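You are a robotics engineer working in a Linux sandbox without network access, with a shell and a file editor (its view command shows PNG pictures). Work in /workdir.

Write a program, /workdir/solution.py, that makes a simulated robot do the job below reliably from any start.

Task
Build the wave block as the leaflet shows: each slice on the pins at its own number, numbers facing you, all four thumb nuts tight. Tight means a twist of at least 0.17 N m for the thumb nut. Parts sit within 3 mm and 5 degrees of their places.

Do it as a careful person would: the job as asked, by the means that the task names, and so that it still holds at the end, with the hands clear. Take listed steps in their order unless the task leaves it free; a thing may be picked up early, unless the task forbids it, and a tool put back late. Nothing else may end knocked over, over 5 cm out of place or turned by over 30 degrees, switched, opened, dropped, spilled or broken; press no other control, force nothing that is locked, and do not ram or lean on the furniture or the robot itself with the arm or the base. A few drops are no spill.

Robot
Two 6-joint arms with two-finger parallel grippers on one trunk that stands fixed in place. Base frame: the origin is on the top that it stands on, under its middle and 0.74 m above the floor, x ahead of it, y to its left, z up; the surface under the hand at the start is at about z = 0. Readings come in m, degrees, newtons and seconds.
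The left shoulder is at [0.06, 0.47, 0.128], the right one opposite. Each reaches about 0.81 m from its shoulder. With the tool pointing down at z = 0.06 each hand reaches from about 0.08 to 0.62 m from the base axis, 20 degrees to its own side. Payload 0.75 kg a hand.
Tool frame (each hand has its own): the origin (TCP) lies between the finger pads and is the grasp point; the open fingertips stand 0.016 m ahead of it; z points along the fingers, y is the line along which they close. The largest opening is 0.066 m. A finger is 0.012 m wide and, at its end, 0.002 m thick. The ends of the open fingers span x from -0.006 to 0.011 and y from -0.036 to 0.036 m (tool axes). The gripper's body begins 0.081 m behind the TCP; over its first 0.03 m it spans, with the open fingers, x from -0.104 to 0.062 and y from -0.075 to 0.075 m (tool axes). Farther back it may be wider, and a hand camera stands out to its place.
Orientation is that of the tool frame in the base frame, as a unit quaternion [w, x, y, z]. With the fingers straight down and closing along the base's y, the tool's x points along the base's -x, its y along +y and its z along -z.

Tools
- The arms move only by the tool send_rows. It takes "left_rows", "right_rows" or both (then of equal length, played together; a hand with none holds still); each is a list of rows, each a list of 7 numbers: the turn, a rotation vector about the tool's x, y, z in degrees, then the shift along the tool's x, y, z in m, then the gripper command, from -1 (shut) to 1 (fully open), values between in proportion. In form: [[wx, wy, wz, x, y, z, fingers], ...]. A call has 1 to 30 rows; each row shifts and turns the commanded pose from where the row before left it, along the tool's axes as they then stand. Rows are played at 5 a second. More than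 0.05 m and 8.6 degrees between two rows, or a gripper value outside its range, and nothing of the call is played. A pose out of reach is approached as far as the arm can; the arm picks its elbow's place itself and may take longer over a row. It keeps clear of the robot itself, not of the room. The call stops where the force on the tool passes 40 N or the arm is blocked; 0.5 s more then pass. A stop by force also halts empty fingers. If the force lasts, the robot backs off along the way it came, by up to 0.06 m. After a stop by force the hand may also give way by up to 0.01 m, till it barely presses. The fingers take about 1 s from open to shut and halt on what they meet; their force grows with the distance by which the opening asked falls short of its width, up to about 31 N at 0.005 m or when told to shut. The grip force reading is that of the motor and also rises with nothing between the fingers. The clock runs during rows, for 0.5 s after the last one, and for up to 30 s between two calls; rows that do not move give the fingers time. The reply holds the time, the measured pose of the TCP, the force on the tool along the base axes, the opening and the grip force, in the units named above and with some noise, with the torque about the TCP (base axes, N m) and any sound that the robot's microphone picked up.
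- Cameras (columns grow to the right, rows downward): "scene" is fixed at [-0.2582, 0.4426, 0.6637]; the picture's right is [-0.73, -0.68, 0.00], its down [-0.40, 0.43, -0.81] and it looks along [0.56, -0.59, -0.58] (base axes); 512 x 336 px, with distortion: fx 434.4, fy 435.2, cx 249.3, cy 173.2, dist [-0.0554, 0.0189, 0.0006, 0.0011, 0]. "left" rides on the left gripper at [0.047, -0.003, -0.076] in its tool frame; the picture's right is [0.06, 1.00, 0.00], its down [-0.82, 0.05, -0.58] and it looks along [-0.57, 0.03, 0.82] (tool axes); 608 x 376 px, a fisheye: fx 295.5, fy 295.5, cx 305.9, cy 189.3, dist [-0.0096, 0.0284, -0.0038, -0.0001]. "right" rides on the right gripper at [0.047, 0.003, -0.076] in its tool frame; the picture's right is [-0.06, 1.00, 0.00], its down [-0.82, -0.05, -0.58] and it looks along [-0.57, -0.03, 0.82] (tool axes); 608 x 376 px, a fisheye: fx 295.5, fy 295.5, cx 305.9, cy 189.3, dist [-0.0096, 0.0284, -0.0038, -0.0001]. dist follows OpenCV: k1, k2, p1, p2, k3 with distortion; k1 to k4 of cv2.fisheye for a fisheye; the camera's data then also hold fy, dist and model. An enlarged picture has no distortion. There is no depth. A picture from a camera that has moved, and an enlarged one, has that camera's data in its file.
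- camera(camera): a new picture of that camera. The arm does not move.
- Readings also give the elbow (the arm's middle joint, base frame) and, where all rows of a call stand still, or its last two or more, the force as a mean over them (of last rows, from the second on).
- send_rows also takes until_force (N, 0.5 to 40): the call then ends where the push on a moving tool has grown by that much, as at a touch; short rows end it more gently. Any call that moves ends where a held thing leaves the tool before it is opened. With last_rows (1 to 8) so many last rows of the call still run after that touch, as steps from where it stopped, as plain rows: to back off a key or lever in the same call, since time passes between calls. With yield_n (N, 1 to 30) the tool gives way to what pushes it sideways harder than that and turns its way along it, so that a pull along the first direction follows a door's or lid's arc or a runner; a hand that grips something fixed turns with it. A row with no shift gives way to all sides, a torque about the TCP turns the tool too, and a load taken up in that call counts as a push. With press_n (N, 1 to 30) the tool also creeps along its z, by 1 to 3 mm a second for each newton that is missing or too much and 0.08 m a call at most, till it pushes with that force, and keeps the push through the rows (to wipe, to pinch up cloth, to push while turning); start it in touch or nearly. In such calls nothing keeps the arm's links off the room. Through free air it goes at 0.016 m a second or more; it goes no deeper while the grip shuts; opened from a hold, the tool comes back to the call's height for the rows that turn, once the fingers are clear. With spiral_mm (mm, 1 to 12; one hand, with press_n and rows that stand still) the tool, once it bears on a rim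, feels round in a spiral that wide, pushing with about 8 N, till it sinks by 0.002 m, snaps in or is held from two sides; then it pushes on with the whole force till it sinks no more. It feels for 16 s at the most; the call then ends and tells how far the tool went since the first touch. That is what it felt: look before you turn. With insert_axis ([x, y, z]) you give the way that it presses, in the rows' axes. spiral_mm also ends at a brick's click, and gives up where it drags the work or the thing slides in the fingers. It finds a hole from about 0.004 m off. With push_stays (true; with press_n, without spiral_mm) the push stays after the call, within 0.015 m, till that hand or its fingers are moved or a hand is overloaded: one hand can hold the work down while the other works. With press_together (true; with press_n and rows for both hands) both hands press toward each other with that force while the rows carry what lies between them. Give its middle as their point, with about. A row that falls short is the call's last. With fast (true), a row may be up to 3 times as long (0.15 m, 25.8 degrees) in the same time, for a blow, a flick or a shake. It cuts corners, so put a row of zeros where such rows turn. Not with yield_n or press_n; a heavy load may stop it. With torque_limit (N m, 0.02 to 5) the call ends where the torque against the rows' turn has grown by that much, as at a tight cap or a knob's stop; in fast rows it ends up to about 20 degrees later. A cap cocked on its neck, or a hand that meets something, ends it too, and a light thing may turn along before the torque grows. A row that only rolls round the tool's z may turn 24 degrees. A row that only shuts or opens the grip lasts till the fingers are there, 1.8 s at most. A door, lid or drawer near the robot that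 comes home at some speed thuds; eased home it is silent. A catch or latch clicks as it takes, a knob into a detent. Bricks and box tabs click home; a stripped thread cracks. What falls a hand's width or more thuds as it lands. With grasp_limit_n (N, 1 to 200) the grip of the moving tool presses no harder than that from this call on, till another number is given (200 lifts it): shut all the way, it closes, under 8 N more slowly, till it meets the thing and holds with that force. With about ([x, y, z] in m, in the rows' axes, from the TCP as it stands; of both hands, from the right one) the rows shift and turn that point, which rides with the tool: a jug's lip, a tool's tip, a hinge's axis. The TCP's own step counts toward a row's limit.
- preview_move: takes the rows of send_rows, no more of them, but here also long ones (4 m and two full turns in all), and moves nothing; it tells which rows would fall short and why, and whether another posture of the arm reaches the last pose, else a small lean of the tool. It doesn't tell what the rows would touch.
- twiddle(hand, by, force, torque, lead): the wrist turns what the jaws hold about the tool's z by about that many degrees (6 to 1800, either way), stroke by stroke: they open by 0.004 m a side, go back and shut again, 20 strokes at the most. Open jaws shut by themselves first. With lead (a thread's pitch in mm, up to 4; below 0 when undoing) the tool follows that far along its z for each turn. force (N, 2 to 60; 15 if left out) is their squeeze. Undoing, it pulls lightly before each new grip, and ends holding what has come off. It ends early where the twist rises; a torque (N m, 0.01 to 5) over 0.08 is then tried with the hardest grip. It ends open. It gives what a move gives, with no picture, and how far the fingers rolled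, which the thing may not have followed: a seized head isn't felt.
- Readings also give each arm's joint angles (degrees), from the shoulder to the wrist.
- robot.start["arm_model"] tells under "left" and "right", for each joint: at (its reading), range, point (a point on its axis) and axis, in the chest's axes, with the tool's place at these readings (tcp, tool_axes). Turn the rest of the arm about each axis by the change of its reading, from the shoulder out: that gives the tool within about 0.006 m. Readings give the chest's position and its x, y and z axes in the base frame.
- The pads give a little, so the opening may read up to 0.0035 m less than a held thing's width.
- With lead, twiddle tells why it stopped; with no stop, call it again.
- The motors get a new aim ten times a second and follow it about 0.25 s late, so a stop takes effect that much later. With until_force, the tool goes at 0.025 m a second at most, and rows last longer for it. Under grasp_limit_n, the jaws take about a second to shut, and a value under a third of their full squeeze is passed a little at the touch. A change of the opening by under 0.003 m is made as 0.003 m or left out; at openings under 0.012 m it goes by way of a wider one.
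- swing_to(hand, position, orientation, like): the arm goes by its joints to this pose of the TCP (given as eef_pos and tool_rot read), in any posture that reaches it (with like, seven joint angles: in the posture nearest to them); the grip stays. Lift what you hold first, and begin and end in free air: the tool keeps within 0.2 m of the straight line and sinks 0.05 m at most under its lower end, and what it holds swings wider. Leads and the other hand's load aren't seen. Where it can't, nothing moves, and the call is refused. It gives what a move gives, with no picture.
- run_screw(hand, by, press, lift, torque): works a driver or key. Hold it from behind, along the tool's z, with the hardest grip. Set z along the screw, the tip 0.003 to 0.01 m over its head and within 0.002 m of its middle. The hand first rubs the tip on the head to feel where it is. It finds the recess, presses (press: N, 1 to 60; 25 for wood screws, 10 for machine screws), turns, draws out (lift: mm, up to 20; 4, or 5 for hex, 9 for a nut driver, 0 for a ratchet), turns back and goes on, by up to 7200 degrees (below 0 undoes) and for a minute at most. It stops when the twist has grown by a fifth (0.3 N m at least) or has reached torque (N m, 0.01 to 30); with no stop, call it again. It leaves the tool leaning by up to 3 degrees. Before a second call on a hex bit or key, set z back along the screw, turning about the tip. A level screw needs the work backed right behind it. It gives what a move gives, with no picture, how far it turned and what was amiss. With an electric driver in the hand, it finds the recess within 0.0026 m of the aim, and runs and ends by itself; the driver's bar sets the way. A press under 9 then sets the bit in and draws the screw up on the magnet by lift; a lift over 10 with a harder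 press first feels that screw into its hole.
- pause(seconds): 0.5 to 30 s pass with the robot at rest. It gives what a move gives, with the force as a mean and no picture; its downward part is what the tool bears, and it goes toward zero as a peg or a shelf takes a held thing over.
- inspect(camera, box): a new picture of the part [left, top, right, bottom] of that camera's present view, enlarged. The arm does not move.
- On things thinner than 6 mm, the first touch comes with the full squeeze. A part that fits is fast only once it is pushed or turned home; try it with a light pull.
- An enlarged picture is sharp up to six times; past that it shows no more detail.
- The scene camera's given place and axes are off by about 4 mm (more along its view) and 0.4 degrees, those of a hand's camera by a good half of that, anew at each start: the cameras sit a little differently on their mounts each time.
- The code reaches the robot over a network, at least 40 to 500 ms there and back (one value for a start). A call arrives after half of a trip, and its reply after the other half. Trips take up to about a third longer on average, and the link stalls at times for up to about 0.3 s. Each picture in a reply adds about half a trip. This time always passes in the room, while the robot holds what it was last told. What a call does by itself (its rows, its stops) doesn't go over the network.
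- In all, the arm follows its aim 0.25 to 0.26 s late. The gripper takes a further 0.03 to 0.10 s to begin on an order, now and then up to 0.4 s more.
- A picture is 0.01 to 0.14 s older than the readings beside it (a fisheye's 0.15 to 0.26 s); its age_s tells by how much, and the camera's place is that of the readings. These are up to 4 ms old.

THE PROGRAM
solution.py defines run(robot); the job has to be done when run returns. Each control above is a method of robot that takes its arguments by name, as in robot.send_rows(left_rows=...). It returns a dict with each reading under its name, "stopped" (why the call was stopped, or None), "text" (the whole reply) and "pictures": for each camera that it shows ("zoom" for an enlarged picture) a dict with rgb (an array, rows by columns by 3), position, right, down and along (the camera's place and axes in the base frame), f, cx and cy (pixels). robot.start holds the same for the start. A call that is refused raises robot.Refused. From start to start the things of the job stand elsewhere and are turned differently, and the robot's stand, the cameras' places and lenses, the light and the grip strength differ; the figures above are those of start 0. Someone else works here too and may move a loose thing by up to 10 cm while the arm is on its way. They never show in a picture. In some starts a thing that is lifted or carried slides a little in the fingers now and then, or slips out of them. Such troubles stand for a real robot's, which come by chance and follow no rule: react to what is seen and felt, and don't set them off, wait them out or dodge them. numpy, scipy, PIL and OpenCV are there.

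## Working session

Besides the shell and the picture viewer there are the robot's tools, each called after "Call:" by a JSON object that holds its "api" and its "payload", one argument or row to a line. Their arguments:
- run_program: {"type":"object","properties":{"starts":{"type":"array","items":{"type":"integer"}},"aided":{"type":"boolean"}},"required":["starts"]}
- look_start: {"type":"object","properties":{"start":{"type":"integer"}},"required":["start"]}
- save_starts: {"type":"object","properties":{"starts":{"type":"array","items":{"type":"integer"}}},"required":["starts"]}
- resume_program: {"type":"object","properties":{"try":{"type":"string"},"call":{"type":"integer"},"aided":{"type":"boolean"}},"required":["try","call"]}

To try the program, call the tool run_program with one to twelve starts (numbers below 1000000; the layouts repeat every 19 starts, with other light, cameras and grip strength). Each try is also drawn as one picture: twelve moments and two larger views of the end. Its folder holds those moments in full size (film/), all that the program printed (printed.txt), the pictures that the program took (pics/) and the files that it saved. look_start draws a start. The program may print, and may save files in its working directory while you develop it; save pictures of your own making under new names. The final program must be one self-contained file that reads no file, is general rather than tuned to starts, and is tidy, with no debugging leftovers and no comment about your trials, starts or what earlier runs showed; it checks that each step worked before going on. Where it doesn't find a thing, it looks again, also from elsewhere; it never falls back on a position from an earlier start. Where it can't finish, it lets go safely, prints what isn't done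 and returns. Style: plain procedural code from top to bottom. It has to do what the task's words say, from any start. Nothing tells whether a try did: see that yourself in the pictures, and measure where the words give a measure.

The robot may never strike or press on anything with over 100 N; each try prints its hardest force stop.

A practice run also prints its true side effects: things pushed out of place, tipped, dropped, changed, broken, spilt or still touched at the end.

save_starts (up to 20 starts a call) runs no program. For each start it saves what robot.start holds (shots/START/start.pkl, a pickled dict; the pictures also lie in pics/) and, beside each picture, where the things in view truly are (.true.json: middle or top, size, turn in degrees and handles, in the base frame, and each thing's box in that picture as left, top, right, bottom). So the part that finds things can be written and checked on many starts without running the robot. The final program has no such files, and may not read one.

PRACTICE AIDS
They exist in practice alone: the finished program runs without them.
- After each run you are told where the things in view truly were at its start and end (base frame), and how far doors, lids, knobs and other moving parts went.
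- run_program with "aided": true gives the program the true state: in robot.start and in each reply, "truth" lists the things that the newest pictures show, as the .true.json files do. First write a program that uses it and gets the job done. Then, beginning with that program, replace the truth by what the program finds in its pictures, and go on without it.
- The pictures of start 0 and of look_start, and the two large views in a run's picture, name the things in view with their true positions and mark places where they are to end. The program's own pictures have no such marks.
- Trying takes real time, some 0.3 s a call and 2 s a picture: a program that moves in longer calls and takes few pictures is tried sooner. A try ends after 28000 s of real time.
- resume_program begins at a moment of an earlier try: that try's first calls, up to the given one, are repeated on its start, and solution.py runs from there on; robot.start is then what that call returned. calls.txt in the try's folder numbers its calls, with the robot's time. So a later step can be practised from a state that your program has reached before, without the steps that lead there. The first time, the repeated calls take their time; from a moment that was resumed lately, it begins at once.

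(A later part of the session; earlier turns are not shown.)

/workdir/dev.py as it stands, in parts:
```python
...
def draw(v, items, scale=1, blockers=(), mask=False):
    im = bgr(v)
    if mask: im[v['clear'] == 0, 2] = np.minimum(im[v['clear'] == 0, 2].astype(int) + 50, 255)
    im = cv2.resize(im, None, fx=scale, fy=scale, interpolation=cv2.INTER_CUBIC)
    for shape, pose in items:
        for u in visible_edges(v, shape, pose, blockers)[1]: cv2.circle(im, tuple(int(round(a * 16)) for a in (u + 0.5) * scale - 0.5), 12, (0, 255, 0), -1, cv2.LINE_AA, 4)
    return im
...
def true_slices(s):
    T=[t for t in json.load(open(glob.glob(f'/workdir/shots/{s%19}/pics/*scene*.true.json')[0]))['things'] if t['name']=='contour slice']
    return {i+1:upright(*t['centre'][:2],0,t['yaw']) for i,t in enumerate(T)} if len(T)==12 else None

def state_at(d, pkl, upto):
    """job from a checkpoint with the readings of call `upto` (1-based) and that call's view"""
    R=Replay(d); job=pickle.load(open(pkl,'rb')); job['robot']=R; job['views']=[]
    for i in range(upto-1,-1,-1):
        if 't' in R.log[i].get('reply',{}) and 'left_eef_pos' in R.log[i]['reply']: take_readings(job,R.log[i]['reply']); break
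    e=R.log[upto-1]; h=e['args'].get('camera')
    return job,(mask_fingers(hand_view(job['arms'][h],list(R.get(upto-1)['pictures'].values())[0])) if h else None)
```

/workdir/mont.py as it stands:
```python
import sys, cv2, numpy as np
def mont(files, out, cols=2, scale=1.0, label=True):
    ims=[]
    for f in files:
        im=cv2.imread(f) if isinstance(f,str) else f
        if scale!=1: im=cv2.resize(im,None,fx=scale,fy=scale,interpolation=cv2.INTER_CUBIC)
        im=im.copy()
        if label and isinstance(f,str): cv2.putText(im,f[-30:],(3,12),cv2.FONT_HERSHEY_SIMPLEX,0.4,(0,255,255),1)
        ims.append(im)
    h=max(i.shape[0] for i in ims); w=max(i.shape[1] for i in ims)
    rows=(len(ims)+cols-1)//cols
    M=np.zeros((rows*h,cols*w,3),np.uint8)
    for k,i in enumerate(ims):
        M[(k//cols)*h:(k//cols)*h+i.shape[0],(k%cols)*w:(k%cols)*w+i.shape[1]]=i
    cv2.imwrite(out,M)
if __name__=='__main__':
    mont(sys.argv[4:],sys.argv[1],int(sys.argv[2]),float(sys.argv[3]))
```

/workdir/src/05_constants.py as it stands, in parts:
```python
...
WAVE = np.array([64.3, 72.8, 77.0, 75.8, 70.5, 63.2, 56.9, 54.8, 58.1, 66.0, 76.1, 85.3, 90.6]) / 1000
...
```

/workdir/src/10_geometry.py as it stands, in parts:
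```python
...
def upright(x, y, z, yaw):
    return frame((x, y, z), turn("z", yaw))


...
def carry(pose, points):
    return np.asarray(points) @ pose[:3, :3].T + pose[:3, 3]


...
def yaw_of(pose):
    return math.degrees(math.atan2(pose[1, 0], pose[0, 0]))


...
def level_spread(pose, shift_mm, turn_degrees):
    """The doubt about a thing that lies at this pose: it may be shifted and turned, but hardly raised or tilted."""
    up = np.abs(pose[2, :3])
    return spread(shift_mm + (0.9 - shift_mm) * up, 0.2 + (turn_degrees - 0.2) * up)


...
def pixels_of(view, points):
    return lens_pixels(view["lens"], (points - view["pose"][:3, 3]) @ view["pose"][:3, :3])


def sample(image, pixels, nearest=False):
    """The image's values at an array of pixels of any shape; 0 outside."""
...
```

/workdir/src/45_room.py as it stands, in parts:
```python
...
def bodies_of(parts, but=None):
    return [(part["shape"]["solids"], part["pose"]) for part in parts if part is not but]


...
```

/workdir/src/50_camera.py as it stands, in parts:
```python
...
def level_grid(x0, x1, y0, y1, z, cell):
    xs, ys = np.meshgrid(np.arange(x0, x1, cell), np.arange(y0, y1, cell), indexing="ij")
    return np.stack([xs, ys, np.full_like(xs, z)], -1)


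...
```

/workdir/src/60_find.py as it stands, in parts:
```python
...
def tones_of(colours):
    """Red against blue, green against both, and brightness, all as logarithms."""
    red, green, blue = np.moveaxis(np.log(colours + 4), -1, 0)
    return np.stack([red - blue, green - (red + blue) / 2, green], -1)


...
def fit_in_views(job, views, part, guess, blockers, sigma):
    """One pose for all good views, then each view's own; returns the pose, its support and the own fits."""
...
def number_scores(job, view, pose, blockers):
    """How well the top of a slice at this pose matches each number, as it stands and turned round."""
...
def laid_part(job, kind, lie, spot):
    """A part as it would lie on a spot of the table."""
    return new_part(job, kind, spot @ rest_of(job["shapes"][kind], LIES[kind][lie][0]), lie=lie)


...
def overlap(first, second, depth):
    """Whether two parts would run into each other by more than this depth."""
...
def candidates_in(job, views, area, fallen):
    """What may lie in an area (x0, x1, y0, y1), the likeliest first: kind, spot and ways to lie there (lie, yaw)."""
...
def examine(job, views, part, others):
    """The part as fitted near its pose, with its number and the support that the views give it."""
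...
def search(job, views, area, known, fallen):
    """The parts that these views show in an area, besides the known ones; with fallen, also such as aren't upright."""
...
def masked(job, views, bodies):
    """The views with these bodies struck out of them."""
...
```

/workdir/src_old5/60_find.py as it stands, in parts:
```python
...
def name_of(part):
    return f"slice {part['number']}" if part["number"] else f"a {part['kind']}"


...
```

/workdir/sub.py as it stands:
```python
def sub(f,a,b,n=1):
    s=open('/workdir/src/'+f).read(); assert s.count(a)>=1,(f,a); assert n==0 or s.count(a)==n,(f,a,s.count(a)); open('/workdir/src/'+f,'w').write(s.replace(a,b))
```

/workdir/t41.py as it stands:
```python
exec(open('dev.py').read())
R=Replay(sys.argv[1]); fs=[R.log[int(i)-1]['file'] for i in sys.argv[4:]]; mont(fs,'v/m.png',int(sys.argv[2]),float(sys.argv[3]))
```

View /workdir/v/m.png

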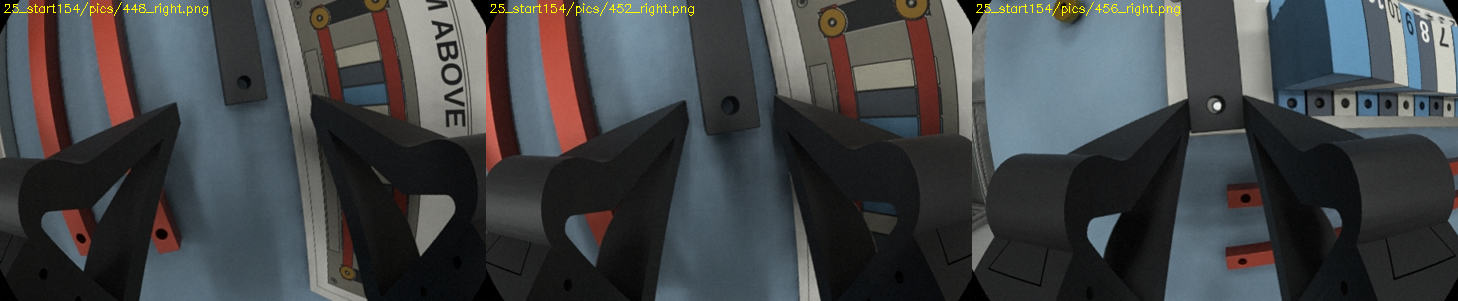

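```bash
cd /workdir; rm -rf mc_old; mv mc mc_old; (timeout 2400 python3 mc.py slice 0 1 2 > mc_slice.txt 2>&1 &) ; (sh -c 'timeout 1200 python3 mc.py nut 0 1 4 > mc_nut.txt 2>&1; timeout 1200 python3 mc.py spacer 0 1 10 > mc_spacer.txt 2>&1' >/dev/null 2>&1 &); cat src/60_find.py
```

```text
# ---------------------------------------------------------------- finding the parts

def tones_of(colours):
    """Red against blue, green against both, and brightness, all as logarithms."""
    red, green, blue = np.moveaxis(np.log(colours + 4), -1, 0)
    return np.stack([red - blue, green - (red + blue) / 2, green], -1)


def learn_table_tone(job, hand):
    """The commonest colour that this hand's camera has seen around the plate is the table's."""
    grid = level_grid(0.08, 0.5, -0.5, 0.3, 0, 0.004)
    grid = grid[~np.all(np.abs(carry(inverse(job["plate"]), grid)[..., :2]) < (0.2, 0.08), axis=-1)]
    tones = []
    for view in job["views"]:
        if view["hand"] == hand:
            pixels = pixels_of(view, grid)
            tones.append(tones_of(sample(view["image"], pixels)[sample(view["clear"], pixels, True) > 0]))
    tones = np.vstack(tones)
    tone = np.median(tones, axis=0)
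    for width in (0.15, 0.08, 0.05):
        tone = np.median(tones[np.abs(tones[:, 0] - tone[0]) < width], axis=0)
    job["arms"][hand]["table tone"] = tone.astype(np.float32)


def colour_maps(job, view):
    """For each pixel, how surely it shows the bare table, something red and something of brass."""
    if "colours" not in view:
        warmth, green, light = np.moveaxis(tones_of(view["image"]) - job["arms"][view["hand"]]["table tone"], -1, 0)
        smooth = cv2.GaussianBlur(warmth, (0, 0), 1.0)
        table = np.clip(np.minimum((0.06 - smooth) / 0.03, (smooth + 0.12) / 0.05), 0, 1)
        table *= np.clip((light + 0.65) / 0.2, 0, 1) * (np.abs(green) < 0.1)
        table = cv2.morphologyEx(table, cv2.MORPH_OPEN, np.ones((3, 3), np.uint8))
        warm = np.clip((warmth - 0.6) / 0.3, 0, 1)
        maps = np.dstack([table, warm * (green < -0.1), warm * (green > 0.05), np.ones_like(table)])
        view["colours"] = np.round(maps * view["clear"][..., None] * 255).astype(np.uint8)
    return view["colours"]


def gather(job, views, grid):
    """For each point: how surely it is free, how red and how brassy it looks, and how often it was seen."""
    free, sums = np.zeros(grid.shape[:-1], np.float32), np.zeros(grid.shape[:-1] + (4,), np.float32)
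    for view in views:
        seen = sample(colour_maps(job, view), pixels_of(view, grid)) / np.float32(255)
        free = np.maximum(free, seen[..., 0])
        sums += seen
    shares = sums[..., :3] / np.maximum(sums[..., 3:], 1)
    return 0.7 * free + 0.3 * np.minimum(2 * shares[..., 0], 1), shares[..., 1], shares[..., 2], sums[..., 3]


def block_pattern(half_x, half_y, yaw, rim_weight=0.8):
    """Weights that average a block's footprint and take off the average of a rim around it."""
    reach = int((math.hypot(half_x, half_y) + 0.012) / MAP_CELL)
    cells = (np.indices((2 * reach + 1,) * 2).transpose(1, 2, 0) - reach) * MAP_CELL
    local = np.abs(cells @ turn("z", yaw)[:2, :2])
    beyond = np.maximum(local[..., 0] - half_x, local[..., 1] - half_y)
    inside, rim = np.clip(0.3 - beyond / MAP_CELL, 0, 1), (beyond > 0.002) & (beyond < 0.009)
    return (inside / inside.sum() - rim_weight * rim / rim.sum()).astype(np.float32)


def likely_places(grid, layers, yaws, least, most=30):
    """The best places of a stack of blocks; a layer is (map, weight, half_x, half_y, shift along y)."""
    scores = []
    for yaw in yaws:
        score = 0
        for occupied, weight, half_x, half_y, shift in layers:
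            match = cv2.filter2D(occupied, -1, block_pattern(half_x, half_y, yaw), borderType=cv2.BORDER_REPLICATE)
            cells = np.round(turn("z", yaw)[:2, 1] * -shift / MAP_CELL).astype(int)
            score = score + weight * np.roll(match, cells, (0, 1))
        scores.append(score)
    best, which = np.max(scores, axis=0), np.argmax(scores, axis=0)
    peaks = np.argwhere((best >= cv2.dilate(best, np.ones((7, 7), np.uint8))) & (best > least))
    places = [(best[x, y], upright(*grid[x, y, :2], 0, yaws[which[x, y]])) for x, y in peaks]
    return sorted(places, key=lambda place: -place[0])[:most]


def best_views(views, shape, pose, blockers, count):
    """The views that show most of a thing at this pose, and largest."""
    points = carry(pose, shape["points"][::4])
    rated = []
    for view in views:
        eye = view["pose"][:3, 3]
        seen = sample(view["clear"], pixels_of(view, points), True) > 0
        if seen.mean() > 0.3:
            share = np.mean(seen & ~hidden(points, eye, blockers))
            sight = eye - pose[:3, 3]
            rated.append((share ** 2 * view["lens"]["f"] * sight[2] / (sight @ sight), share, view))
    return [view for _, share, view in sorted(rated, key=lambda rate: -rate[0])[:count] if share > 0.3]


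def slid_to_ends(job, views, part, pose, blockers):
    """A bar's long edges fit anywhere along it, so its pose is slid to where the views show the red to end."""
    if part["kind"] != "bar":
        return pose
    ys, shifts = np.arange(-0.32, 0.32, 0.002), np.arange(-0.15, 0.151, 0.002)
    line, wrong, reds = carry(pose, ys[:, None] * [0, 1, 0] + [0, 0, FOOT_HEIGHT / 2]), 200 * np.abs(shifts), 0
    for view in views:
        eye, pixels = view["pose"][:3, 3], pixels_of(view, line)
        sights = np.abs((line - eye) @ pose[:3, :3])
        seen = (sample(view["clear"], pixels, True) > 0) & ~hidden(line, eye, blockers)
        red = sample(colour_maps(job, view)[..., 1], pixels) > 127
        covered = np.abs(ys - shifts[:, None]) < BAR_HALF_LENGTH + BAR_HALF_WIDTH * sights[:, 1] / sights[:, ::2].max(1)
        wrong = wrong + (covered != red) @ (seen * (0.5 + 0.5 * red) / np.sum(sights ** 2, axis=1))
        reds += np.sum(seen & red)
    return pose @ frame((0, shifts[wrong.argmin()] * (reds > 15), 0))


def fit_in_views(job, views, part, guess, blockers, sigma):
    """One pose for all good views, then each view's own; returns the pose, its support and the own fits."""
    shape = part["shape"]
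    views = best_views(views, shape, guess, blockers, 4)
    if not views:
        return guess, 0.0, []
    guess = slid_to_ends(job, views, part, guess, blockers)
    pose = fit_pose(views, shape, guess, sigma, blockers, (6, 4, 3, 2))["pose"]
    fits = [(view, fit_pose([view], shape, pose, spread(1.2, 0.5), blockers, (2.5, 1.5))) for view in views]
    supports = sorted(fit["support"] * min(1.0, fit["count"] / 25) for _, fit in fits)
    return pose, float(np.mean(supports[-2:])), [(view, fit["pose"]) for view, fit in fits]


def number_pattern(number):
    """The print on a slice's top, in cells of 1 mm over x and y, without the outermost millimetre."""
    canvas = np.zeros((176, 72), np.float32)
    text = str(number)
    size = 1.0 if len(text) == 1 else 0.76
    for index, figure in enumerate(text):
        middle = (9 + 7.4 * (index - (len(text) - 1) / 2), 9)
        strokes = [np.int32(np.round((np.array(stroke) * size + middle) * 4 - 0.5)) for stroke in FIGURES[figure]]
        cv2.polylines(canvas, strokes, False, 1.0, round(8 * size))
    pattern = cv2.GaussianBlur(cv2.resize(canvas, (18, 44), interpolation=cv2.INTER_AREA), (0, 0), 0.6).T[1:-1, 1:-1]
    return pattern if number % 3 == 2 else -pattern


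def number_scores(job, view, pose, blockers):
    """How well the top of a slice at this pose matches each number, as it stands and turned round."""
    scores = np.zeros((12, 2))
    grid = level_grid(-0.0075, 0.008, -0.0205, 0.021, 0, 0.001)
    for number in range(1, 13):
        grid[..., 2] = np.interp(grid[..., 0] / SLICE_HALF_THICKNESS, (-1, 1), WAVE[number - 1:number + 1])
        pattern = number_pattern(number)
        for flip in (0, 1):
            points = carry(pose @ upright(0, 0, 0, 180 * flip), grid)
            pixels = pixels_of(view, points)
            seen = sample(view["clear"], pixels, True) > 0
            if seen[:, :18].mean() < 0.7 or hidden(points[8, 4:14:3], view["pose"][:3, 3], blockers).any():
                continue
            tones = tones_of(sample(view["image"], pixels)[seen]) - job["arms"][view["hand"]]["table tone"]
            match = np.corrcoef(tones[:, 2] + 1e-6 * pattern[seen], pattern[seen])[0, 1]
            scores[number - 1, flip] = match - 2 * max(abs(np.median(tones[:, 0]) - SLICE_WARMTH[number % 3]) - 0.06, 0)
    return scores


def new_part(job, kind, pose, number=None, lie=0):
    """A thing at a pose; lie counts the quarter turns that it needs to be upright."""
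    return {"kind": kind, "number": number, "shape": job["shapes"][number or kind], "pose": pose, "lie": lie,
            "rest": pose, "place": None, "doubtful": False, "misread": False}


def laid_part(job, kind, lie, spot):
    """A part as it would lie on a spot of the table."""
    return new_part(job, kind, spot @ rest_of(job["shapes"][kind], LIES[kind][lie][0]), lie=lie)


def at_rest(part):
    return lying_like(part["pose"], part["rest"])


def forget(job, part):
    job["parts"] = [other for other in job["parts"] if other is not part]


def overlap(first, second, depth):
    """Whether two parts would run into each other by more than this depth."""
    for one, other in ((first, second), (second, first)):
        corners = np.vstack([solid["corners"] for solid in one["shape"]["solids"]])
        inner = corners.mean(0) + np.linspace(0, 0.9, 10)[:, None, None] * (corners - corners.mean(0))
        points = carry(inverse(other["pose"]) @ one["pose"], inner.reshape(-1, 3))
        for solid in other["shape"]["solids"]:
            if np.any((points @ solid["planes"][:, :3].T + solid["planes"][:, 3]).max(1) < -depth):
                return True
    return False


def candidates_in(job, views, area, fallen):
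    """What may lie in an area (x0, x1, y0, y1), the likeliest first: kind, spot and ways to lie there (lie, yaw)."""
    grid = level_grid(*area, 0, MAP_CELL).astype(np.float32)
    free, red, brass, seen = gather(job, views, grid + np.float32([0, 0, 0.009]))
    low, high = (1 - free) * (seen > 0.5), 1 - gather(job, views, grid + np.float32([0, 0, 0.04]))[0]
    yaws = np.arange(0, 180, 7.5)
    standing = [(low, 0.5, SLICE_HALF_THICKNESS, SLICE_HALF_FOOT, 0),
                (high, 0.5, SLICE_HALF_THICKNESS, SLICE_HALF_BODY, 0)]
    flat = [(low, 0.5, SLICE_HALF_FOOT, FOOT_HEIGHT / 2, -0.021), (low, 0.7, SLICE_HALF_BODY, 0.02, 0.007)]
    spacer = [(low * (1 - red), 1.0, SPACER_HALF_WIDTH, SPACER_HALF_LENGTH, 0),
              (high, -0.4, SLICE_HALF_THICKNESS, SLICE_HALF_BODY, 0)]
    stacks = [("slice", standing, yaws, [(0, 0)]),
              ("spacer", spacer, yaws, [(0, 0), (2, 90)]),
              ("bar", [(red, 1.0, BAR_HALF_WIDTH, BAR_HALF_LENGTH, 0)], np.arange(0, 180, 2.0), [(0, 0)]),
              ("nut", [(brass, 1.0, 0.85 * NUT_RADIUS, 0.85 * NUT_RADIUS, 0)], [0.0],
               [(0, 0), (2, 0)] + [(1, yaw) for yaw in range(0, 360, 20)])]
    stacks += [("slice", flat, np.arange(0, 360, 7.5), [(1, 0)])] if fallen else []
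    found = [(score, kind, spot, ways if fallen else ways[:1]) for kind, layers, turns, ways in stacks
             for score, spot in likely_places(grid, layers, turns, 0.3, 2 * KIT[kind] + 8)]
    return [candidate[1:] for candidate in sorted(found, key=lambda candidate: -candidate[0])]


def examine(job, views, part, others):
    """The part as fitted near its pose, with its number and the support that the views give it."""
    blockers, sigma = bodies_of(others), level_spread(part["pose"], 5, 5)
    part["pose"], support, fits = fit_in_views(job, views, part, part["pose"], blockers, sigma)
    if part["kind"] == "slice" and not part["lie"] and support > 0.4:
        scores = np.sort([number_scores(job, view, pose, blockers) for view, pose in fits], axis=0)
        scores = 0.8 * scores[-1] + 0.2 * scores[-2:].mean(0)
        index, flip = np.unravel_index(np.argmax(scores), scores.shape)
        part.update(number=int(index) + 1, shape=job["shapes"][index + 1])
        part["pose"] = part["pose"] @ upright(0, 0, 0, 180 * flip)
        support = min(support, scores.max())
    return dict(part, support=0.0 if part["lie"] and len(fits) < 2 else support)


def lacking(parts, kind):
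    return KIT[kind] - sum(part["kind"] == kind for part in parts)


def search(job, views, area, known, fallen):
    """The parts that these views show in an area, besides the known ones; with fallen, also such as aren't upright."""
    found, candidates = [], candidates_in(job, views, area, fallen)
    jogs = [upright(x, y, 0, yaw) for x, y, yaw in ((0, 0, 0), (0.005, 0, 0), (-0.005, 0, 0), (0, 0.008, 0),
                                                    (0, -0.008, 0), (0, 0, 12), (0, 0, -12))]
    for tries, least in ((jogs[:1], 0.72), (jogs, 0.6)):
        for kind, spot, ways in candidates:
            others = known + found + job["fixtures"]
            if kind == "nut" and distances(spot[:3, 3], bodies_of(job["fixtures"][:1])) < 0.002:
                spot = raised(spot, PLATE_HEIGHT)
            guesses = [laid_part(job, kind, lie, spot @ jog @ upright(0, 0, 0, yaw))
                       for jog in (tries if lacking(others, kind) else ()) for lie, yaw in ways]
            if not guesses or any(overlap(guesses[0], other, 0.005) for other in others):
                continue
            part = max((examine(job, views, guess, others) for guess in guesses), key=lambda part: part["support"])
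            taken = part["number"] and any(other["number"] == part["number"] for other in others)
            if part["support"] > least and not taken and not any(overlap(part, other, 0.002) for other in others):
                found.append(part)
    return found


def find_leaflet(job, views):
    """The leaflet behind the plate as a fixture, or None."""
    grid = level_grid(0.3, 0.8, -0.6, 0.3, 0.002, MAP_CELL).astype(np.float32)
    occupied = cv2.morphologyEx(1 - gather(job, views, grid)[0], cv2.MORPH_CLOSE, np.ones((3, 3), np.uint8))
    layers = [(occupied, 0.5, LEAFLET_HALF_WIDTH, depth, depth) for depth in (0.02, 0.05)]
    shape, best = job["shapes"]["leaflet"], (0.35, None)
    for _, guess in likely_places(grid, layers, np.arange(-120, -59, 2.0), 0.3, 1):
        fit = fit_pose(views, shape, guess, spread((8, 8, 0.5), (1, 0.2, 2)), (), (8, 6, 4, 3))
        note('  leaflet', guess[:2,3], fit['pose'][:2,3], yaw_of(fit['pose']), fit['support'])
        if fit["support"] > best[0]:
            best = fit["support"], new_part(job, "leaflet", upright(*fit["pose"][:2, 3], 0, yaw_of(fit["pose"])))
    return best[1]


def masked(job, views, bodies):
    """The views with these bodies struck out of them."""
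    views = [dict(view, colours=colour_maps(job, view).copy(), clear=view["clear"].copy()) for view in views]
    for view in views:
        for solids, pose in bodies:
            paint(view, solids[:4], pose, view["clear"], 0, 3)
        view["colours"][view["clear"] == 0] = 0
    return views


def map_clutter(job, views):
    """Heights of whatever else stands on the table, as far as the views tell them."""
    grid = level_grid(*WORK_AREA, 0, CLUTTER_CELL).astype(np.float32)
    views = masked(job, views, bodies_of(resting(job)) + job["room"][1:])
    free, _, _, seen = gather(job, views, grid + np.float32([0, 0, 0.012]))
    standing = cv2.morphologyEx(np.uint8((free < 0.3) & (seen > 0.5)), cv2.MORPH_OPEN, np.ones((3, 3), np.uint8)) > 0
    job["standing"] = standing * np.float32(0.025)
    for height in np.arange(0.025, 0.16, 0.015):
        standing &= gather(job, views, grid + np.float32([0, 0, height]))[0] < 0.5
        job["standing"][standing] = height + 0.015
    # What no view sees past, at any height, all the way to the map's side, is the floor beside the table.
    _, patches = cv2.connectedComponents(np.uint8(job["standing"] > 0))
    for patch in set(patches[:, [0, -1]].ravel()) - {0}:
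        if standing[patches == patch].mean() > 0.8:
            job["standing"][(patches == patch) & (grid[..., 0] < 0.62)] = 0
    clear_clutter(job, [])


def clear_clutter(job, views):
    """Strike from the clutter what is a known thing after all, and where these views show the bare table."""
    grid = level_grid(*WORK_AREA, 0.008, CLUTTER_CELL).astype(np.float32)
    cells = np.nonzero(job["standing"])
    if len(cells[0]):
        known = distances(grid[cells], bodies_of(resting(job)) + job["room"], 0.03) < 0.022
        job["standing"][cells] *= ~known & (gather(job, views, grid[cells])[0] < 0.5)
    job["standing"] *= cv2.morphologyEx(np.uint8(job["standing"] > 0), cv2.MORPH_OPEN, np.ones((3, 3), np.uint8))
    job["clutter"] = cv2.dilate(job["standing"], cv2.getStructuringElement(cv2.MORPH_ELLIPSE, (5, 5)))
```

```bash
cd /workdir; grep -n "found\|missing\|search_again\|cand\|  fit" runs/024_start153/notes.txt | head -40 | cut -c1-200; cat runs/024_start153/printed.txt | head
```

```text
2:[56] found {'slice': 11, 'spacer': 2, 'bar': 2, 'nut': 4} [9, 9]
4:[56] missing {'slice': 1, 'spacer': 0, 'bar': 0, 'nut': 0} [[ 0.45  0.19]
12:[64] search_again [0.45 0.19] False 4 []
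13:[64] search_again [0.45 0.19] True 4 []
15:[72] search_again [0.25 0.37] False 4 []
16:[72] search_again [0.25 0.37] True 4 []
18:[80] search_again [0.25 0.43] False 4 []
19:[80] search_again [0.25 0.43] True 4 []
21:[89] search_again [ 0.67 -0.58] False 4 []
22:[89] search_again [ 0.67 -0.58] True 4 []
26:[97] search_again [ 0.28 -0.1 ] False 4 []
27:[97] search_again [ 0.28 -0.1 ] True 4 []
31:[105] search_again [ 0.28 -0.28] False 4 []
32:[105] search_again [ 0.28 -0.28] True 4 []
35:[114] search_again [ 0.1 -0.1] False 4 []
36:[114] search_again [ 0.1 -0.1] True 4 []
42:[122] search_again [ 0.46 -0.1 ] False 4 []
43:[122] search_again [ 0.46 -0.1 ] True 4 []
46:[130] search_again [ 0.1  -0.28] False 4 []
47:[130] search_again [ 0.1  -0.28] True 4 []
52:[139] search_again [0.28 0.08] False 4 []
53:[139] search_again [0.28 0.08] True 4 []
58:[148] search_again [ 0.46 -0.28] False 4 []
59:[148] search_again [ 0.46 -0.28] True 4 []
63:[158] search_again [0.1  0.08] False 4 []
64:[158] search_again [0.1  0.08] True 4 []
69:[166] search_again [0.46 0.08] False 4 []
70:[166] search_again [0.46 0.08] True 4 []
77:[175] search_again [ 0.28 -0.46] False 4 []
78:[175] search_again [ 0.28 -0.46] True 4 []
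82:[175] search_again [ 0.1  -0.46] False 0 []
83:[175] search_again [ 0.1  -0.46] True 0 []
87:[183] search_again [ 0.46 -0.46] False 4 []
88:[183] search_again [ 0.46 -0.46] True 4 []
93:[192] search_again [0.28 0.26] False 4 []
94:[192] search_again [0.28 0.26] True 4 [('slice 4', 0, [0.447, 0.189], 0.76)]
99:[200] search_again [0.45 0.19] False 4 [('slice 4', 0, [0.446, 0.19], 0.72)]
The wave block is built and its four nuts are tight.
calls 1181 real 2235 cpu 534
```

```bash
cd /workdir; sed -n 1,14p runs/024_start153/notes.txt | cut -c1-200; grep -n "def \|^class" dev.py; grep -n -A14 "def state_at" dev.py; python3 t41.py runs/024_start153 2 1 58 60 62 64
```

```text
[56]   leaflet [ 0.53 -0.17] [ 0.53 -0.17] -88.90 0.57
[56] found {'slice': 11, 'spacer': 2, 'bar': 2, 'nut': 4} [9, 9]
[56] checkpoint survey
[56] missing {'slice': 1, 'spacer': 0, 'bar': 0, 'nut': 0} [[ 0.45  0.19]
 [ 0.25  0.37]
 [ 0.25  0.43]
 [ 0.67 -0.58]
 [ 0.67  0.42]
 [ 0.62  0.45]]
[64]   again slice 11 0.75 4 [ 0.07 -0.69 -0.43]
[64]   again slice 9 0.69 4 [-0.26 -0.09  0.27]
[64] search_again [0.45 0.19] False 4 []
[64] search_again [0.45 0.19] True 4 []
[64] checkpoint again
9:class End(BaseException): pass
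10:class Replay:
12:    def __init__(s, d, upto=None):
21:    def get(s, i):
23:    def __getattr__(s, name):
24:        def f(**k):
32:def bgr(v): return np.ascontiguousarray(v['image'].clip(0, 255).astype(np.uint8)[..., ::-1])
33:def draw(v, items, scale=1, blockers=(), mask=False):
40:def truth_of(s):
46:def true_slices(s):
50:def state_at(d, pkl, upto):
50:def state_at(d, pkl, upto):
51-    """job from a checkpoint with the readings of call `upto` (1-based) and that call's view"""
52-    R=Replay(d); job=pickle.load(open(pkl,'rb')); job['robot']=R; job['views']=[]
53-    for i in range(upto-1,-1,-1):
54-        if 't' in R.log[i].get('reply',{}) and 'left_eef_pos' in R.log[i]['reply']: take_readings(job,R.log[i]['reply']); break
55-    e=R.log[upto-1]; h=e['args'].get('camera')
56-    return job,(mask_fingers(hand_view(job['arms'][h],list(R.get(upto-1)['pictures'].values())[0])) if h else None)
```

View /workdir/v/m.png

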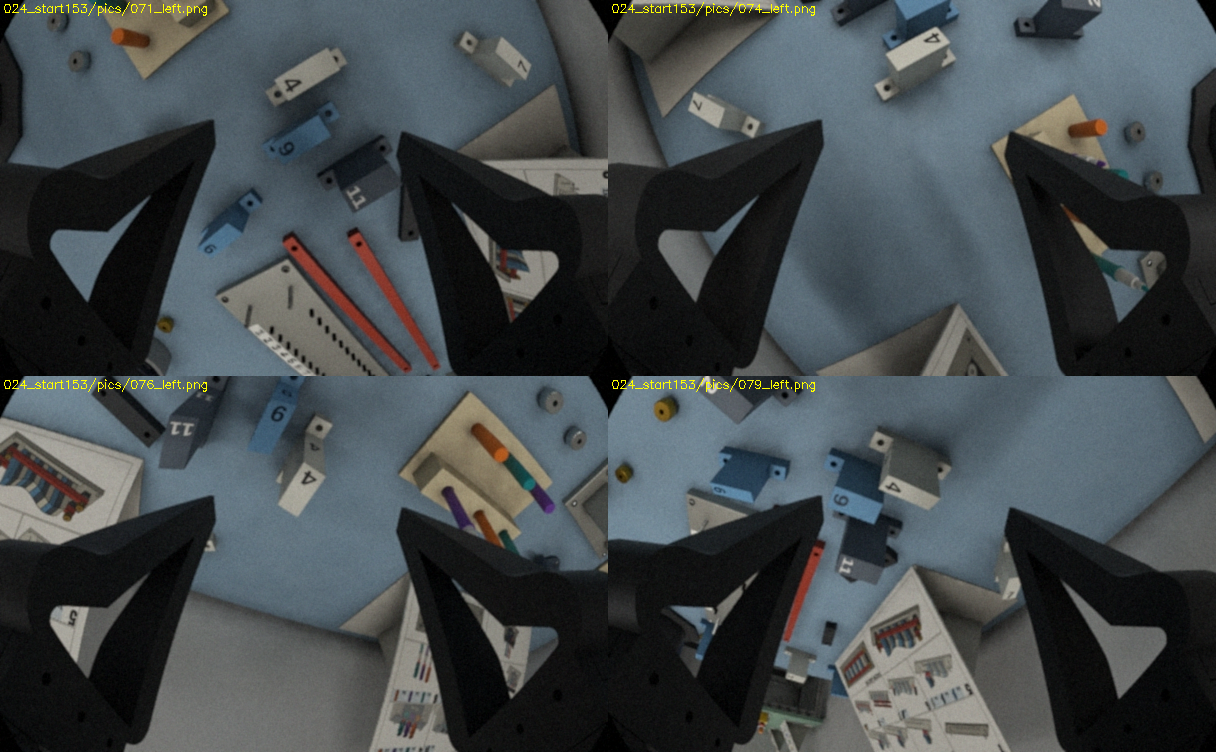

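```bash
cd /workdir; sed -n 1,50p dev.py; cat > t58.py <<'E'
exec(open('dev.py').read())
d='runs/024_start153'
views=[]
for c in (58,60,62,64):
    job,v=state_at(d,d+'/job_survey_56.pkl',c); views.append(v)
point=np.array([0.45,0.19]); reach=0.16
area = (point[0] - reach, point[0] + reach, point[1] - reach, point[1] + reach)
mv=masked(job, views, bodies_of(job["parts"]))
for kind,spot,ways in candidates_in(job,mv,area,True):
    if kind=='slice' and np.linalg.norm(spot[:2,3]-point)<0.04:
        print(kind,spot[:2,3],yaw_of(spot),ways)
        if ways[0][0]==0:
            part=laid_part(job,kind,0,spot); others=job['parts']+job['fixtures']; blockers=bodies_of(others)
            pose,support,fits=fit_in_views(job,mv,part,part['pose'],blockers,level_spread(part['pose'],5,5))
            print(pose[:3,3],yaw_of(pose),support)
            for v,p in fits:
                s=number_scores(job,v,p,blockers); print(s.max().round(2),np.unravel_index(s.argmax(),s.shape),s[3].round(2))
                grid = level_grid(-0.0075, 0.008, -0.0205, 0.021, 0, 0.001); grid[...,2]=WAVE[3:5].mean()
                t=tones_of(sample(v['image'],pixels_of(v,carry(p,grid))))-job['arms']['left']['table tone']; print('  warmth',np.median(t[...,0]))
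print([(h,a['table tone']) for h,a in job['arms'].items()])
E
python3 t58.py
```

```text
# exec this: loads src + replay robot
import sys, glob, pickle, json, time, build
from mont import mont
for _f in sorted(glob.glob('/workdir/src/*.py')): exec(compile(open(_f).read(), _f, 'exec'))
if 'run' not in globals(): run = None
ECHO = True
exec(open('/workdir/devlog.py').read())
np.set_printoptions(precision=2, suppress=True, linewidth=200)
class End(BaseException): pass
class Replay:
    class Refused(Exception): pass
    def __init__(s, d, upto=None):
        L = pickle.load(open(d + '/log.pkl', 'rb')); s.log = L['log'][:upto]; s.start = L['start']; s.i = 0; s.d = d
        files = sorted(glob.glob(d + '/pics/*.png'), key=lambda f: int(f.split('/')[-1].split('_')[0]))
        for c, p in s.start['pictures'].items():
            g = [f for f in files if f.endswith('_%s.png' % c)]
            if g: p['rgb'] = cv2.imread(g[0])[..., ::-1]
        files = [f for f in files if '/000_' not in f]; n = sum(len(e['reply']['pictures']) for e in L['log'] if 'reply' in e); files = files[len(files) - n:]; k = 0
        for e in L['log']:
            if 'reply' in e and e['reply']['pictures']: e['file'] = files[k]; k += 1
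    def get(s, i):
        e = s.log[i]; r = dict(e['reply']); r['pictures'] = {c: dict(p, rgb=cv2.imread(e['file'])[..., ::-1]) for c, p in r['pictures'].items()}; return r
    def __getattr__(s, name):
        def f(**k):
            if s.i >= len(s.log): raise End('end of log')
            e = s.log[s.i]
            if e['call'] != name: raise End('diverged at %d: %s vs logged %s' % (s.i, name, e['call']))
            s.i += 1; _LOG.append(0)
            if 'refused' in e: raise s.Refused(e['refused'])
            return s.get(s.i - 1)
        return f
def bgr(v): return np.ascontiguousarray(v['image'].clip(0, 255).astype(np.uint8)[..., ::-1])
def draw(v, items, scale=1, blockers=(), mask=False):
    im = bgr(v)
    if mask: im[v['clear'] == 0, 2] = np.minimum(im[v['clear'] == 0, 2].astype(int) + 50, 255)
    im = cv2.resize(im, None, fx=scale, fy=scale, interpolation=cv2.INTER_CUBIC)
    for shape, pose in items:
        for u in visible_edges(v, shape, pose, blockers)[1]: cv2.circle(im, tuple(int(round(a * 16)) for a in (u + 0.5) * scale - 0.5), 12, (0, 255, 0), -1, cv2.LINE_AA, 4)
    return im
def truth_of(s):
    """true slice poses by number, spacers, bars for layout s"""
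    out={}
    for f in glob.glob(f'/workdir/shots/{s%19}/pics/*.true.json'):
        for t in json.load(open(f))['things']: out[(t['name'],*t['centre'])]=t
    return list(out.values())
def true_slices(s):
    T=[t for t in json.load(open(glob.glob(f'/workdir/shots/{s%19}/pics/*scene*.true.json')[0]))['things'] if t['name']=='contour slice']
    return {i+1:upright(*t['centre'][:2],0,t['yaw']) for i,t in enumerate(T)} if len(T)==12 else None

def state_at(d, pkl, upto):
slice [0.45 0.19] 82.5 [(0, 0)]
[0.45 0.19 0.  ] 84.01497063494993 0.42170665356829673
0.35 (np.int64(9), np.int64(1)) [-0.19  0.07]
  warmth 0.3332436
0.2 (np.int64(9), np.int64(1)) [0.   0.03]
  warmth 0.32765627
0.51 (np.int64(9), np.int64(1)) [-0.19  0.24]
  warmth 0.32578754
0.13 (np.int64(6), np.int64(0)) [-0.24  0.  ]
  warmth 0.32521677
slice [0.43 0.19] 90.0 [(1, 0)]
slice [0.46 0.19] -52.50000000000001 [(1, 0)]
slice [0.42 0.16] 14.999999999999998 [(0, 0)]
[0.42 0.16 0.  ] 10.061613443188165 0.4499535563549618
0.16 (np.int64(9), np.int64(1)) [0.   0.02]
  warmth -0.004488349
0.0 (np.int64(0), np.int64(0)) [0. 0.]
  warmth -0.22804642
0.0 (np.int64(0), np.int64(0)) [0. 0.]
  warmth -0.25305462
0.0 (np.int64(0), np.int64(0)) [0. 0.]
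  warmth -0.25604343
[('left', array([-0.25,  0.03,  4.79], dtype=float32)), ('right', array([-0.12,  0.03,  4.77], dtype=float32))]
```

```bash
cd /workdir; cat >> t58.py <<'E'
T=true_slices(153); print('true',T[4][:3,3]*1000,yaw_of(T[4]))
c=[s for k,s,w in candidates_in(job,mv,area,True) if k=='slice' and np.linalg.norm(s[:2,3]-point)<0.04 and w[0][0]==0][0]
print('cand',c[:3,3]*1000,yaw_of(c))
part=laid_part(job,'slice',0,c); others=job['parts']+job['fixtures']; blockers=bodies_of(others)
pose,support,fits=fit_in_views(job,mv,part,part['pose'],blockers,level_spread(part['pose'],5,5)); print(pose[:3,3]*1000,yaw_of(pose),support)
for jog in [upright(x, y, 0, yaw) for x, y, yaw in ((0, 0, 0), (0.005, 0, 0), (-0.005, 0, 0), (0, 0.008, 0),(0, -0.008, 0), (0, 0, 12), (0, 0, -12))]:
    p=examine(job,mv,laid_part(job,'slice',0,c@jog),others); print(p['pose'][:2,3]*1000,round(yaw_of(p['pose']),1),p['number'],round(p['support'],2))
p=examine(job,mv,laid_part(job,'slice',0,T[4]),others); print('from truth',p['pose'][:2,3]*1000,round(yaw_of(p['pose']),1),p['number'],round(p['support'],2))
ims=[]
for v in mv:
    u=pixels_of(v,pose[:3,3]+[0,0,0.03]).astype(int)*3; im=draw(v,[(part['shape'],pose)],3,blockers,True); im=cv2.copyMakeBorder(im,200,200,200,200,0); ims.append(im[u[1]:u[1]+400,u[0]:u[0]+400])
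cv2.imwrite('v/m.png',np.hstack(ims))
E
python3 t58.py | tail -12; cat src/20_shapes.py | sed -n '/def slice_shape/,/^def /p'; cat src/30_fit.py
```

```text
[('left', array([-0.25,  0.03,  4.79], dtype=float32)), ('right', array([-0.12,  0.03,  4.77], dtype=float32))]
true [444. 190.   0.] -91.0
cand [450. 194.   0.] 82.5
[447.56 193.23   0.24] 84.01497063494993 0.42170665356829673
[447.56 193.23] -96.0 10 0.42
[448.95 198.62] 84.6 None 0.32
[451.15 189.79] 83.7 None 0.32
[445.56 193.18] -96.0 10 0.42
[457.5  192.84] 83.3 None 0.35
[449.94 193.44] 94.2 None 0.37
[449.24 192.85] 73.8 None 0.27
from truth [445.41 190.07] -90.4 4 0.72
def slice_shape(number):
    """Origin under the middle; x points to the next higher number, the numbered end is at -y."""
    shape = empty_shape()
    x, foot, body = SLICE_HALF_THICKNESS, SLICE_HALF_FOOT, SLICE_HALF_BODY
    tops = {-1: WAVE[number - 1], 1: WAVE[number]}
    add_loop(shape, rectangle(-x, x, -foot, foot, 0))
    for end in (-1, 1):
        add_loop(shape, rectangle(-x, x, end * body, end * foot, FOOT_HEIGHT))
        add_ring(shape, 0, end * ROW_HALF_SPACING, FOOT_HEIGHT, SLICE_HOLE_RADIUS)
        for side in (-1, 1):
            add_line(shape, (side * x, end * foot, 0), (side * x, end * foot, FOOT_HEIGHT))
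            add_line(shape, (side * x, end * body, FOOT_HEIGHT), (side * x, end * body, tops[side]))
    top = [(side * x, end * body, tops[side]) for side, end in ((-1, -1), (1, -1), (1, 1), (-1, 1))]
    add_loop(shape, top)
    shape["solids"] = [box(-x, x, -foot, foot, 0, FOOT_HEIGHT), solid_of(rectangle(-x, x, -body, body, 0) + top)]
    return shape


def drilled_shape(half_x, half_y, hole_y):
# ---------------------------------------------------------------- fitting shapes to pictures

def make_view(picture, pose):
    lens = {key: picture[key] for key in ("f", "fy", "cx", "cy", "dist", "model") if key in picture}
    image = cv2.GaussianBlur(np.asarray(picture["rgb"], np.float32), (0, 0), 0.7)
    rows, columns = np.indices(image.shape[:2])
    clear = np.zeros(image.shape[:2], np.uint8)
    clear[3:-3, 3:-3] = 1
    if lens.get("model") == "fisheye":
        clear[np.hypot(columns - lens["cx"], rows - lens["cy"]) > 1.08 * lens["f"]] = 0
    return {"lens": lens, "image": image, "clear": clear, "pose": pose}


def visible_edges(view, shape, pose, blockers):
    """The shape's edge points that the view can see: own-frame points, pixels and pixel normals."""
    eye = view["pose"][:3, 3]
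    points, tangents = outline_points(shape, carry(inverse(pose), eye))
    placed = carry(pose, points)
    pixels = pixels_of(view, placed)
    keep = sample(view["clear"], pixels, True) > 0
    keep[keep] = ~hidden(placed[keep], eye, [(shape["solids"], pose)], -0.00015)
    keep[keep] = ~hidden(placed[keep], eye, blockers, -0.00015)
    points, pixels = points[keep], pixels[keep]
    along = pixels_of(view, carry(pose, points + tangents[keep] * 1e-4)) - pixels
    span = np.linalg.norm(along, axis=1) * np.linalg.norm(placed[keep] - eye, axis=1) / view["lens"]["f"]
    keep = span > 0.15e-4
    return points[keep], pixels[keep], unit(along[keep]) @ np.array([[0.0, 1.0], [-1.0, 0.0]])


def edge_profiles(view, pixels, normals, reach):
    """Offsets along the normals and the contrast of an edge at each of them."""
    offsets = np.arange(-math.ceil(reach * 2) - 2, math.ceil(reach * 2) + 3) * 0.5
    line = pixels[:, None] + offsets[:, None] * normals[:, None]
    aside = (normals @ np.array([[0.0, 1.0], [-1.0, 0.0]]))[:, None]
    colours = sum(sample(view["image"], line + shift * aside) for shift in (-0.8, 0.8)) / 2
    change = np.linalg.norm(colours[:, 2:] - colours[:, :-2], axis=2)
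    return offsets[1:-1], change, colours[:, 1:-1].mean(2)


def find_edges(view, pixels, normals, reach):
    """For each pixel, the offset to the likeliest edge within reach, and how clear it is (0 to 1)."""
    offsets, change, brightness = edge_profiles(view, pixels, normals, reach)
    inner = change[:, 1:-1]
    peak = (inner >= change[:, :-2]) & (inner > change[:, 2:])
    clarity = np.clip((inner - 1.5) / (0.07 * brightness[:, 1:-1] + 2.5), 0, None)
    clarity = peak * clarity / (1 + clarity)
    best = np.argmax(clarity ** 2 * np.exp(-(offsets[1:-1] / reach) ** 2), axis=1)
    index = np.arange(len(pixels))
    before, top, after = change[index, best], change[index, best + 1], change[index, best + 2]
    fine = np.clip((after - before) / (2 * (2 * top - before - after) + 1e-9), -0.5, 0.5)
    return offsets[best + 1] + 0.5 * fine, clarity[index, best]


def edge_slopes(view, points, normals, pose):
    """How the edge points move along their normals for a small step of the pose in its own frame."""
    placed = carry(pose, points)
    pixels = pixels_of(view, placed)
    slopes = np.stack([np.sum((pixels_of(view, placed + 1e-5 * pose[:3, axis]) - pixels) * normals, 1)
                       for axis in range(3)], 1) / 1e-5
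    return np.hstack([slopes, np.cross(points, slopes)])


def fit_pose(views, shape, guess, sigma, blockers=(), reaches=(6, 4, 2.5, 1.5, 1.5), start=None):
    """Fit a shape's edges to the views, with sigma as the doubt about the guess in its own frame.

    Returns the pose, the share of edge points that met an edge, their count and the fit's weight.
    """
    pose = guess if start is None else start
    weight, support, count = np.zeros((6, 6)), 0.0, 0
    for reach in reaches:
        slopes, offsets, clarity = [], [], []
        for view in views:
            points, pixels, normals = visible_edges(view, shape, pose, blockers)
            scale = view["lens"]["f"] / 300
            offset, clear = find_edges(view, pixels, normals, reach * scale ** 0.8)
            slopes.append(edge_slopes(view, points, normals, pose) / scale ** 0.5)
            offsets.append(offset / scale ** 0.5)
            clarity.append(clear)
        slopes, offsets, clarity = np.vstack(slopes), np.concatenate(offsets), np.concatenate(clarity)
        count = len(offsets)
        if count < 8:
            return {"pose": pose, "support": 0.0, "count": count, "weight": np.zeros((6, 6))}
        drift, step = step_of(inverse(guess) @ pose), np.zeros(6)
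        for width in np.array([0.8, 0.5, 0.35, 0.3]) * reach:
            trust = clarity ** 2 / (1 + ((offsets - slopes @ step) / width) ** 2) ** 2 / (0.35 * reach) ** 2
            weight = slopes.T @ (slopes * trust[:, None])
            step = np.linalg.solve(weight + np.diag(sigma ** -2.0), slopes.T @ (trust * offsets) - drift / sigma ** 2)
        pose = pose @ pose_of(step)
        support = float(np.mean(np.minimum(clarity * 2, 1) * np.exp(-((offsets - slopes @ step) / 0.9) ** 2)))
    return {"pose": pose, "support": support, "count": count, "weight": weight}
```

View /workdir/v/m.png

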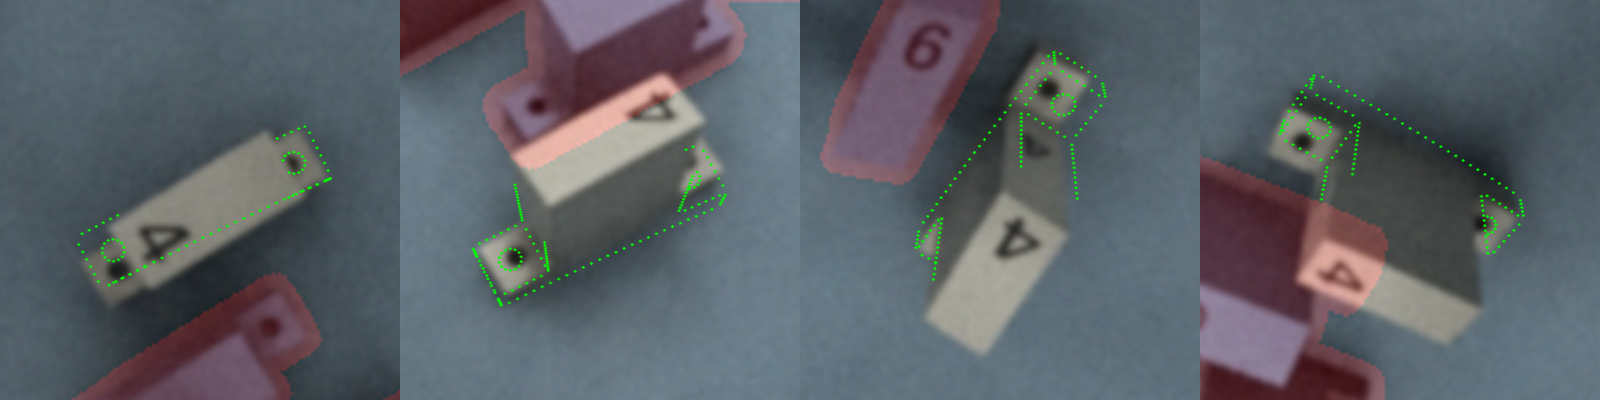

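```bash
cd /workdir; cat > ed2.py <<'E'
from sub import sub
sub('60_find.py','''    jogs = [upright(x, y, 0, yaw) for x, y, yaw in ((0, 0, 0), (0.005, 0, 0), (-0.005, 0, 0), (0, 0.008, 0),
                                                    (0, -0.008, 0), (0, 0, 12), (0, 0, -12))]
    for tries, least in ((jogs[:1], 0.72), (jogs, 0.6)):
        for kind, spot, ways in candidates:
''','''    jogs = [(x, y, yaw) for x in (0, 0.005, -0.005) for y in (0, 0.007, -0.007) for yaw in (0, 10, -10)]
    jogs = [upright(x, y, 0, yaw) for x, y, yaw in sorted(jogs, key=np.count_nonzero)]
    for tries, least, most in ((jogs[:1], 0.72, np.inf), (jogs[:7], 0.6, np.inf), (jogs[7:], 0.6, 3)):
        for kind, spot, ways in candidates:
''')
sub('60_find.py','''            if not guesses or any(overlap(guesses[0], other, 0.005) for other in others):
                continue
''','''            if not guesses or not most or any(overlap(guesses[0], other, 0.005) for other in others):
                continue
            most -= 1
''')
E
python3 ed2.py; cat > t59.py <<'E'
exec(open('dev.py').read())
d='runs/024_start153'
for calls,point in (((58,60,62,64),(0.45,0.19)),((66,68,70,72),(0.25,0.37))):
  views=[]
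  for c in calls:
    job,v=state_at(d,d+'/job_survey_56.pkl',c); views.append(v)
  for reach in (0.16,0.3):
    area = (point[0] - reach, point[0] + reach, point[1] - reach, point[1] + reach); t=time.process_time()
    f=search(job,masked(job, views, bodies_of(job["parts"])),area,job['parts'],True); print([(name_of(p),p['pose'][:2,3]*1000,p['support']) for p in f],time.process_time()-t)
E
python3 t59.py; cat mc_*.txt | cut -c1-170
```

```text
[('slice 4', array([445.43, 190.07]), 0.7174789271090656)] 17.229971721000002
[('slice 4', array([445.43, 190.07]), 0.7174789271090656)] 21.656660731000002
[] 35.17863718700001
[] 36.615557792999994
mc/bar_0_1_0.pkl [0.423, -0.074] 0 [(14, 'leaflet'), (142, 'plate')] [] 0.2
mc/bar_4_1_1.pkl [0.494, -0.196] 179 [(14, 'leaflet'), (160, 'plate')] [] 0.1
mc/bar_5_1_0.pkl [0.506, -0.238] 2 [(12, 'leaflet'), (169, 'plate')] [] 0.1
nut bad 0 of 304
mc/slice_1_11_0.pkl [0.146, -0.374] -97 [(41, 'plate'), (44, 'nut')] ['nut:table'] 1.1
mc/slice_10_0_0.pkl [0.145, -0.374] -105 [(44, 'plate'), (62, 'nut')] [] 0.1
```

```bash
cd /workdir; sleep 420; cat mc_slice.txt mc_spacer.txt | cut -c1-170; pgrep -fa mc.py; cat t55.py | head -30
```

```text
mc/slice_1_11_0.pkl [0.146, -0.374] -97 [(41, 'plate'), (44, 'nut')] ['nut:table'] 1.1
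mc/slice_10_0_0.pkl [0.145, -0.374] -105 [(44, 'plate'), (62, 'nut')] [] 0.1
slice bad 2 of 456
spacer bad 0 of 380
# observed moves by the coworker
exec(open('dev.py').read())
import re,os
for d in sorted(glob.glob('runs/0[12][0-9]_*')):
    if not os.path.exists(d+'/notes.txt'): continue
    T=open(d+'/notes.txt').read().splitlines()
    for i,l in enumerate(T):
        m=re.match(r'\[(\d+)\] search_again \[(.*?)\].*\[\(\'(.*?)\', (\d), \[(.*?)\]',l)
        if m and any('NOT PICKED' in x for x in T[max(0,i-14):i]) :
            a=np.array(m.group(2).split(),float); b=np.array(m.group(5).split(','),float)
            f=glob.glob(d+'/job_again_%s.pkl'%m.group(1))
            if np.linalg.norm(a-b)<0.02 or not f: continue
            job=pickle.load(open(f[0],'rb')); p=min(loose_parts(job),key=lambda p:np.linalg.norm(p['pose'][:2,3]-b))
            pts=carry(p['pose'],p['shape']['skin'])
            g=min((distances(pts,bodies_of([o]),0.2).min(),o['kind']) for o in resting(job) if o is not p)
            print(d,m.group(3),a,b,'dist %.3f'%np.linalg.norm(a-b),'gap %.3f %s'%g)
```

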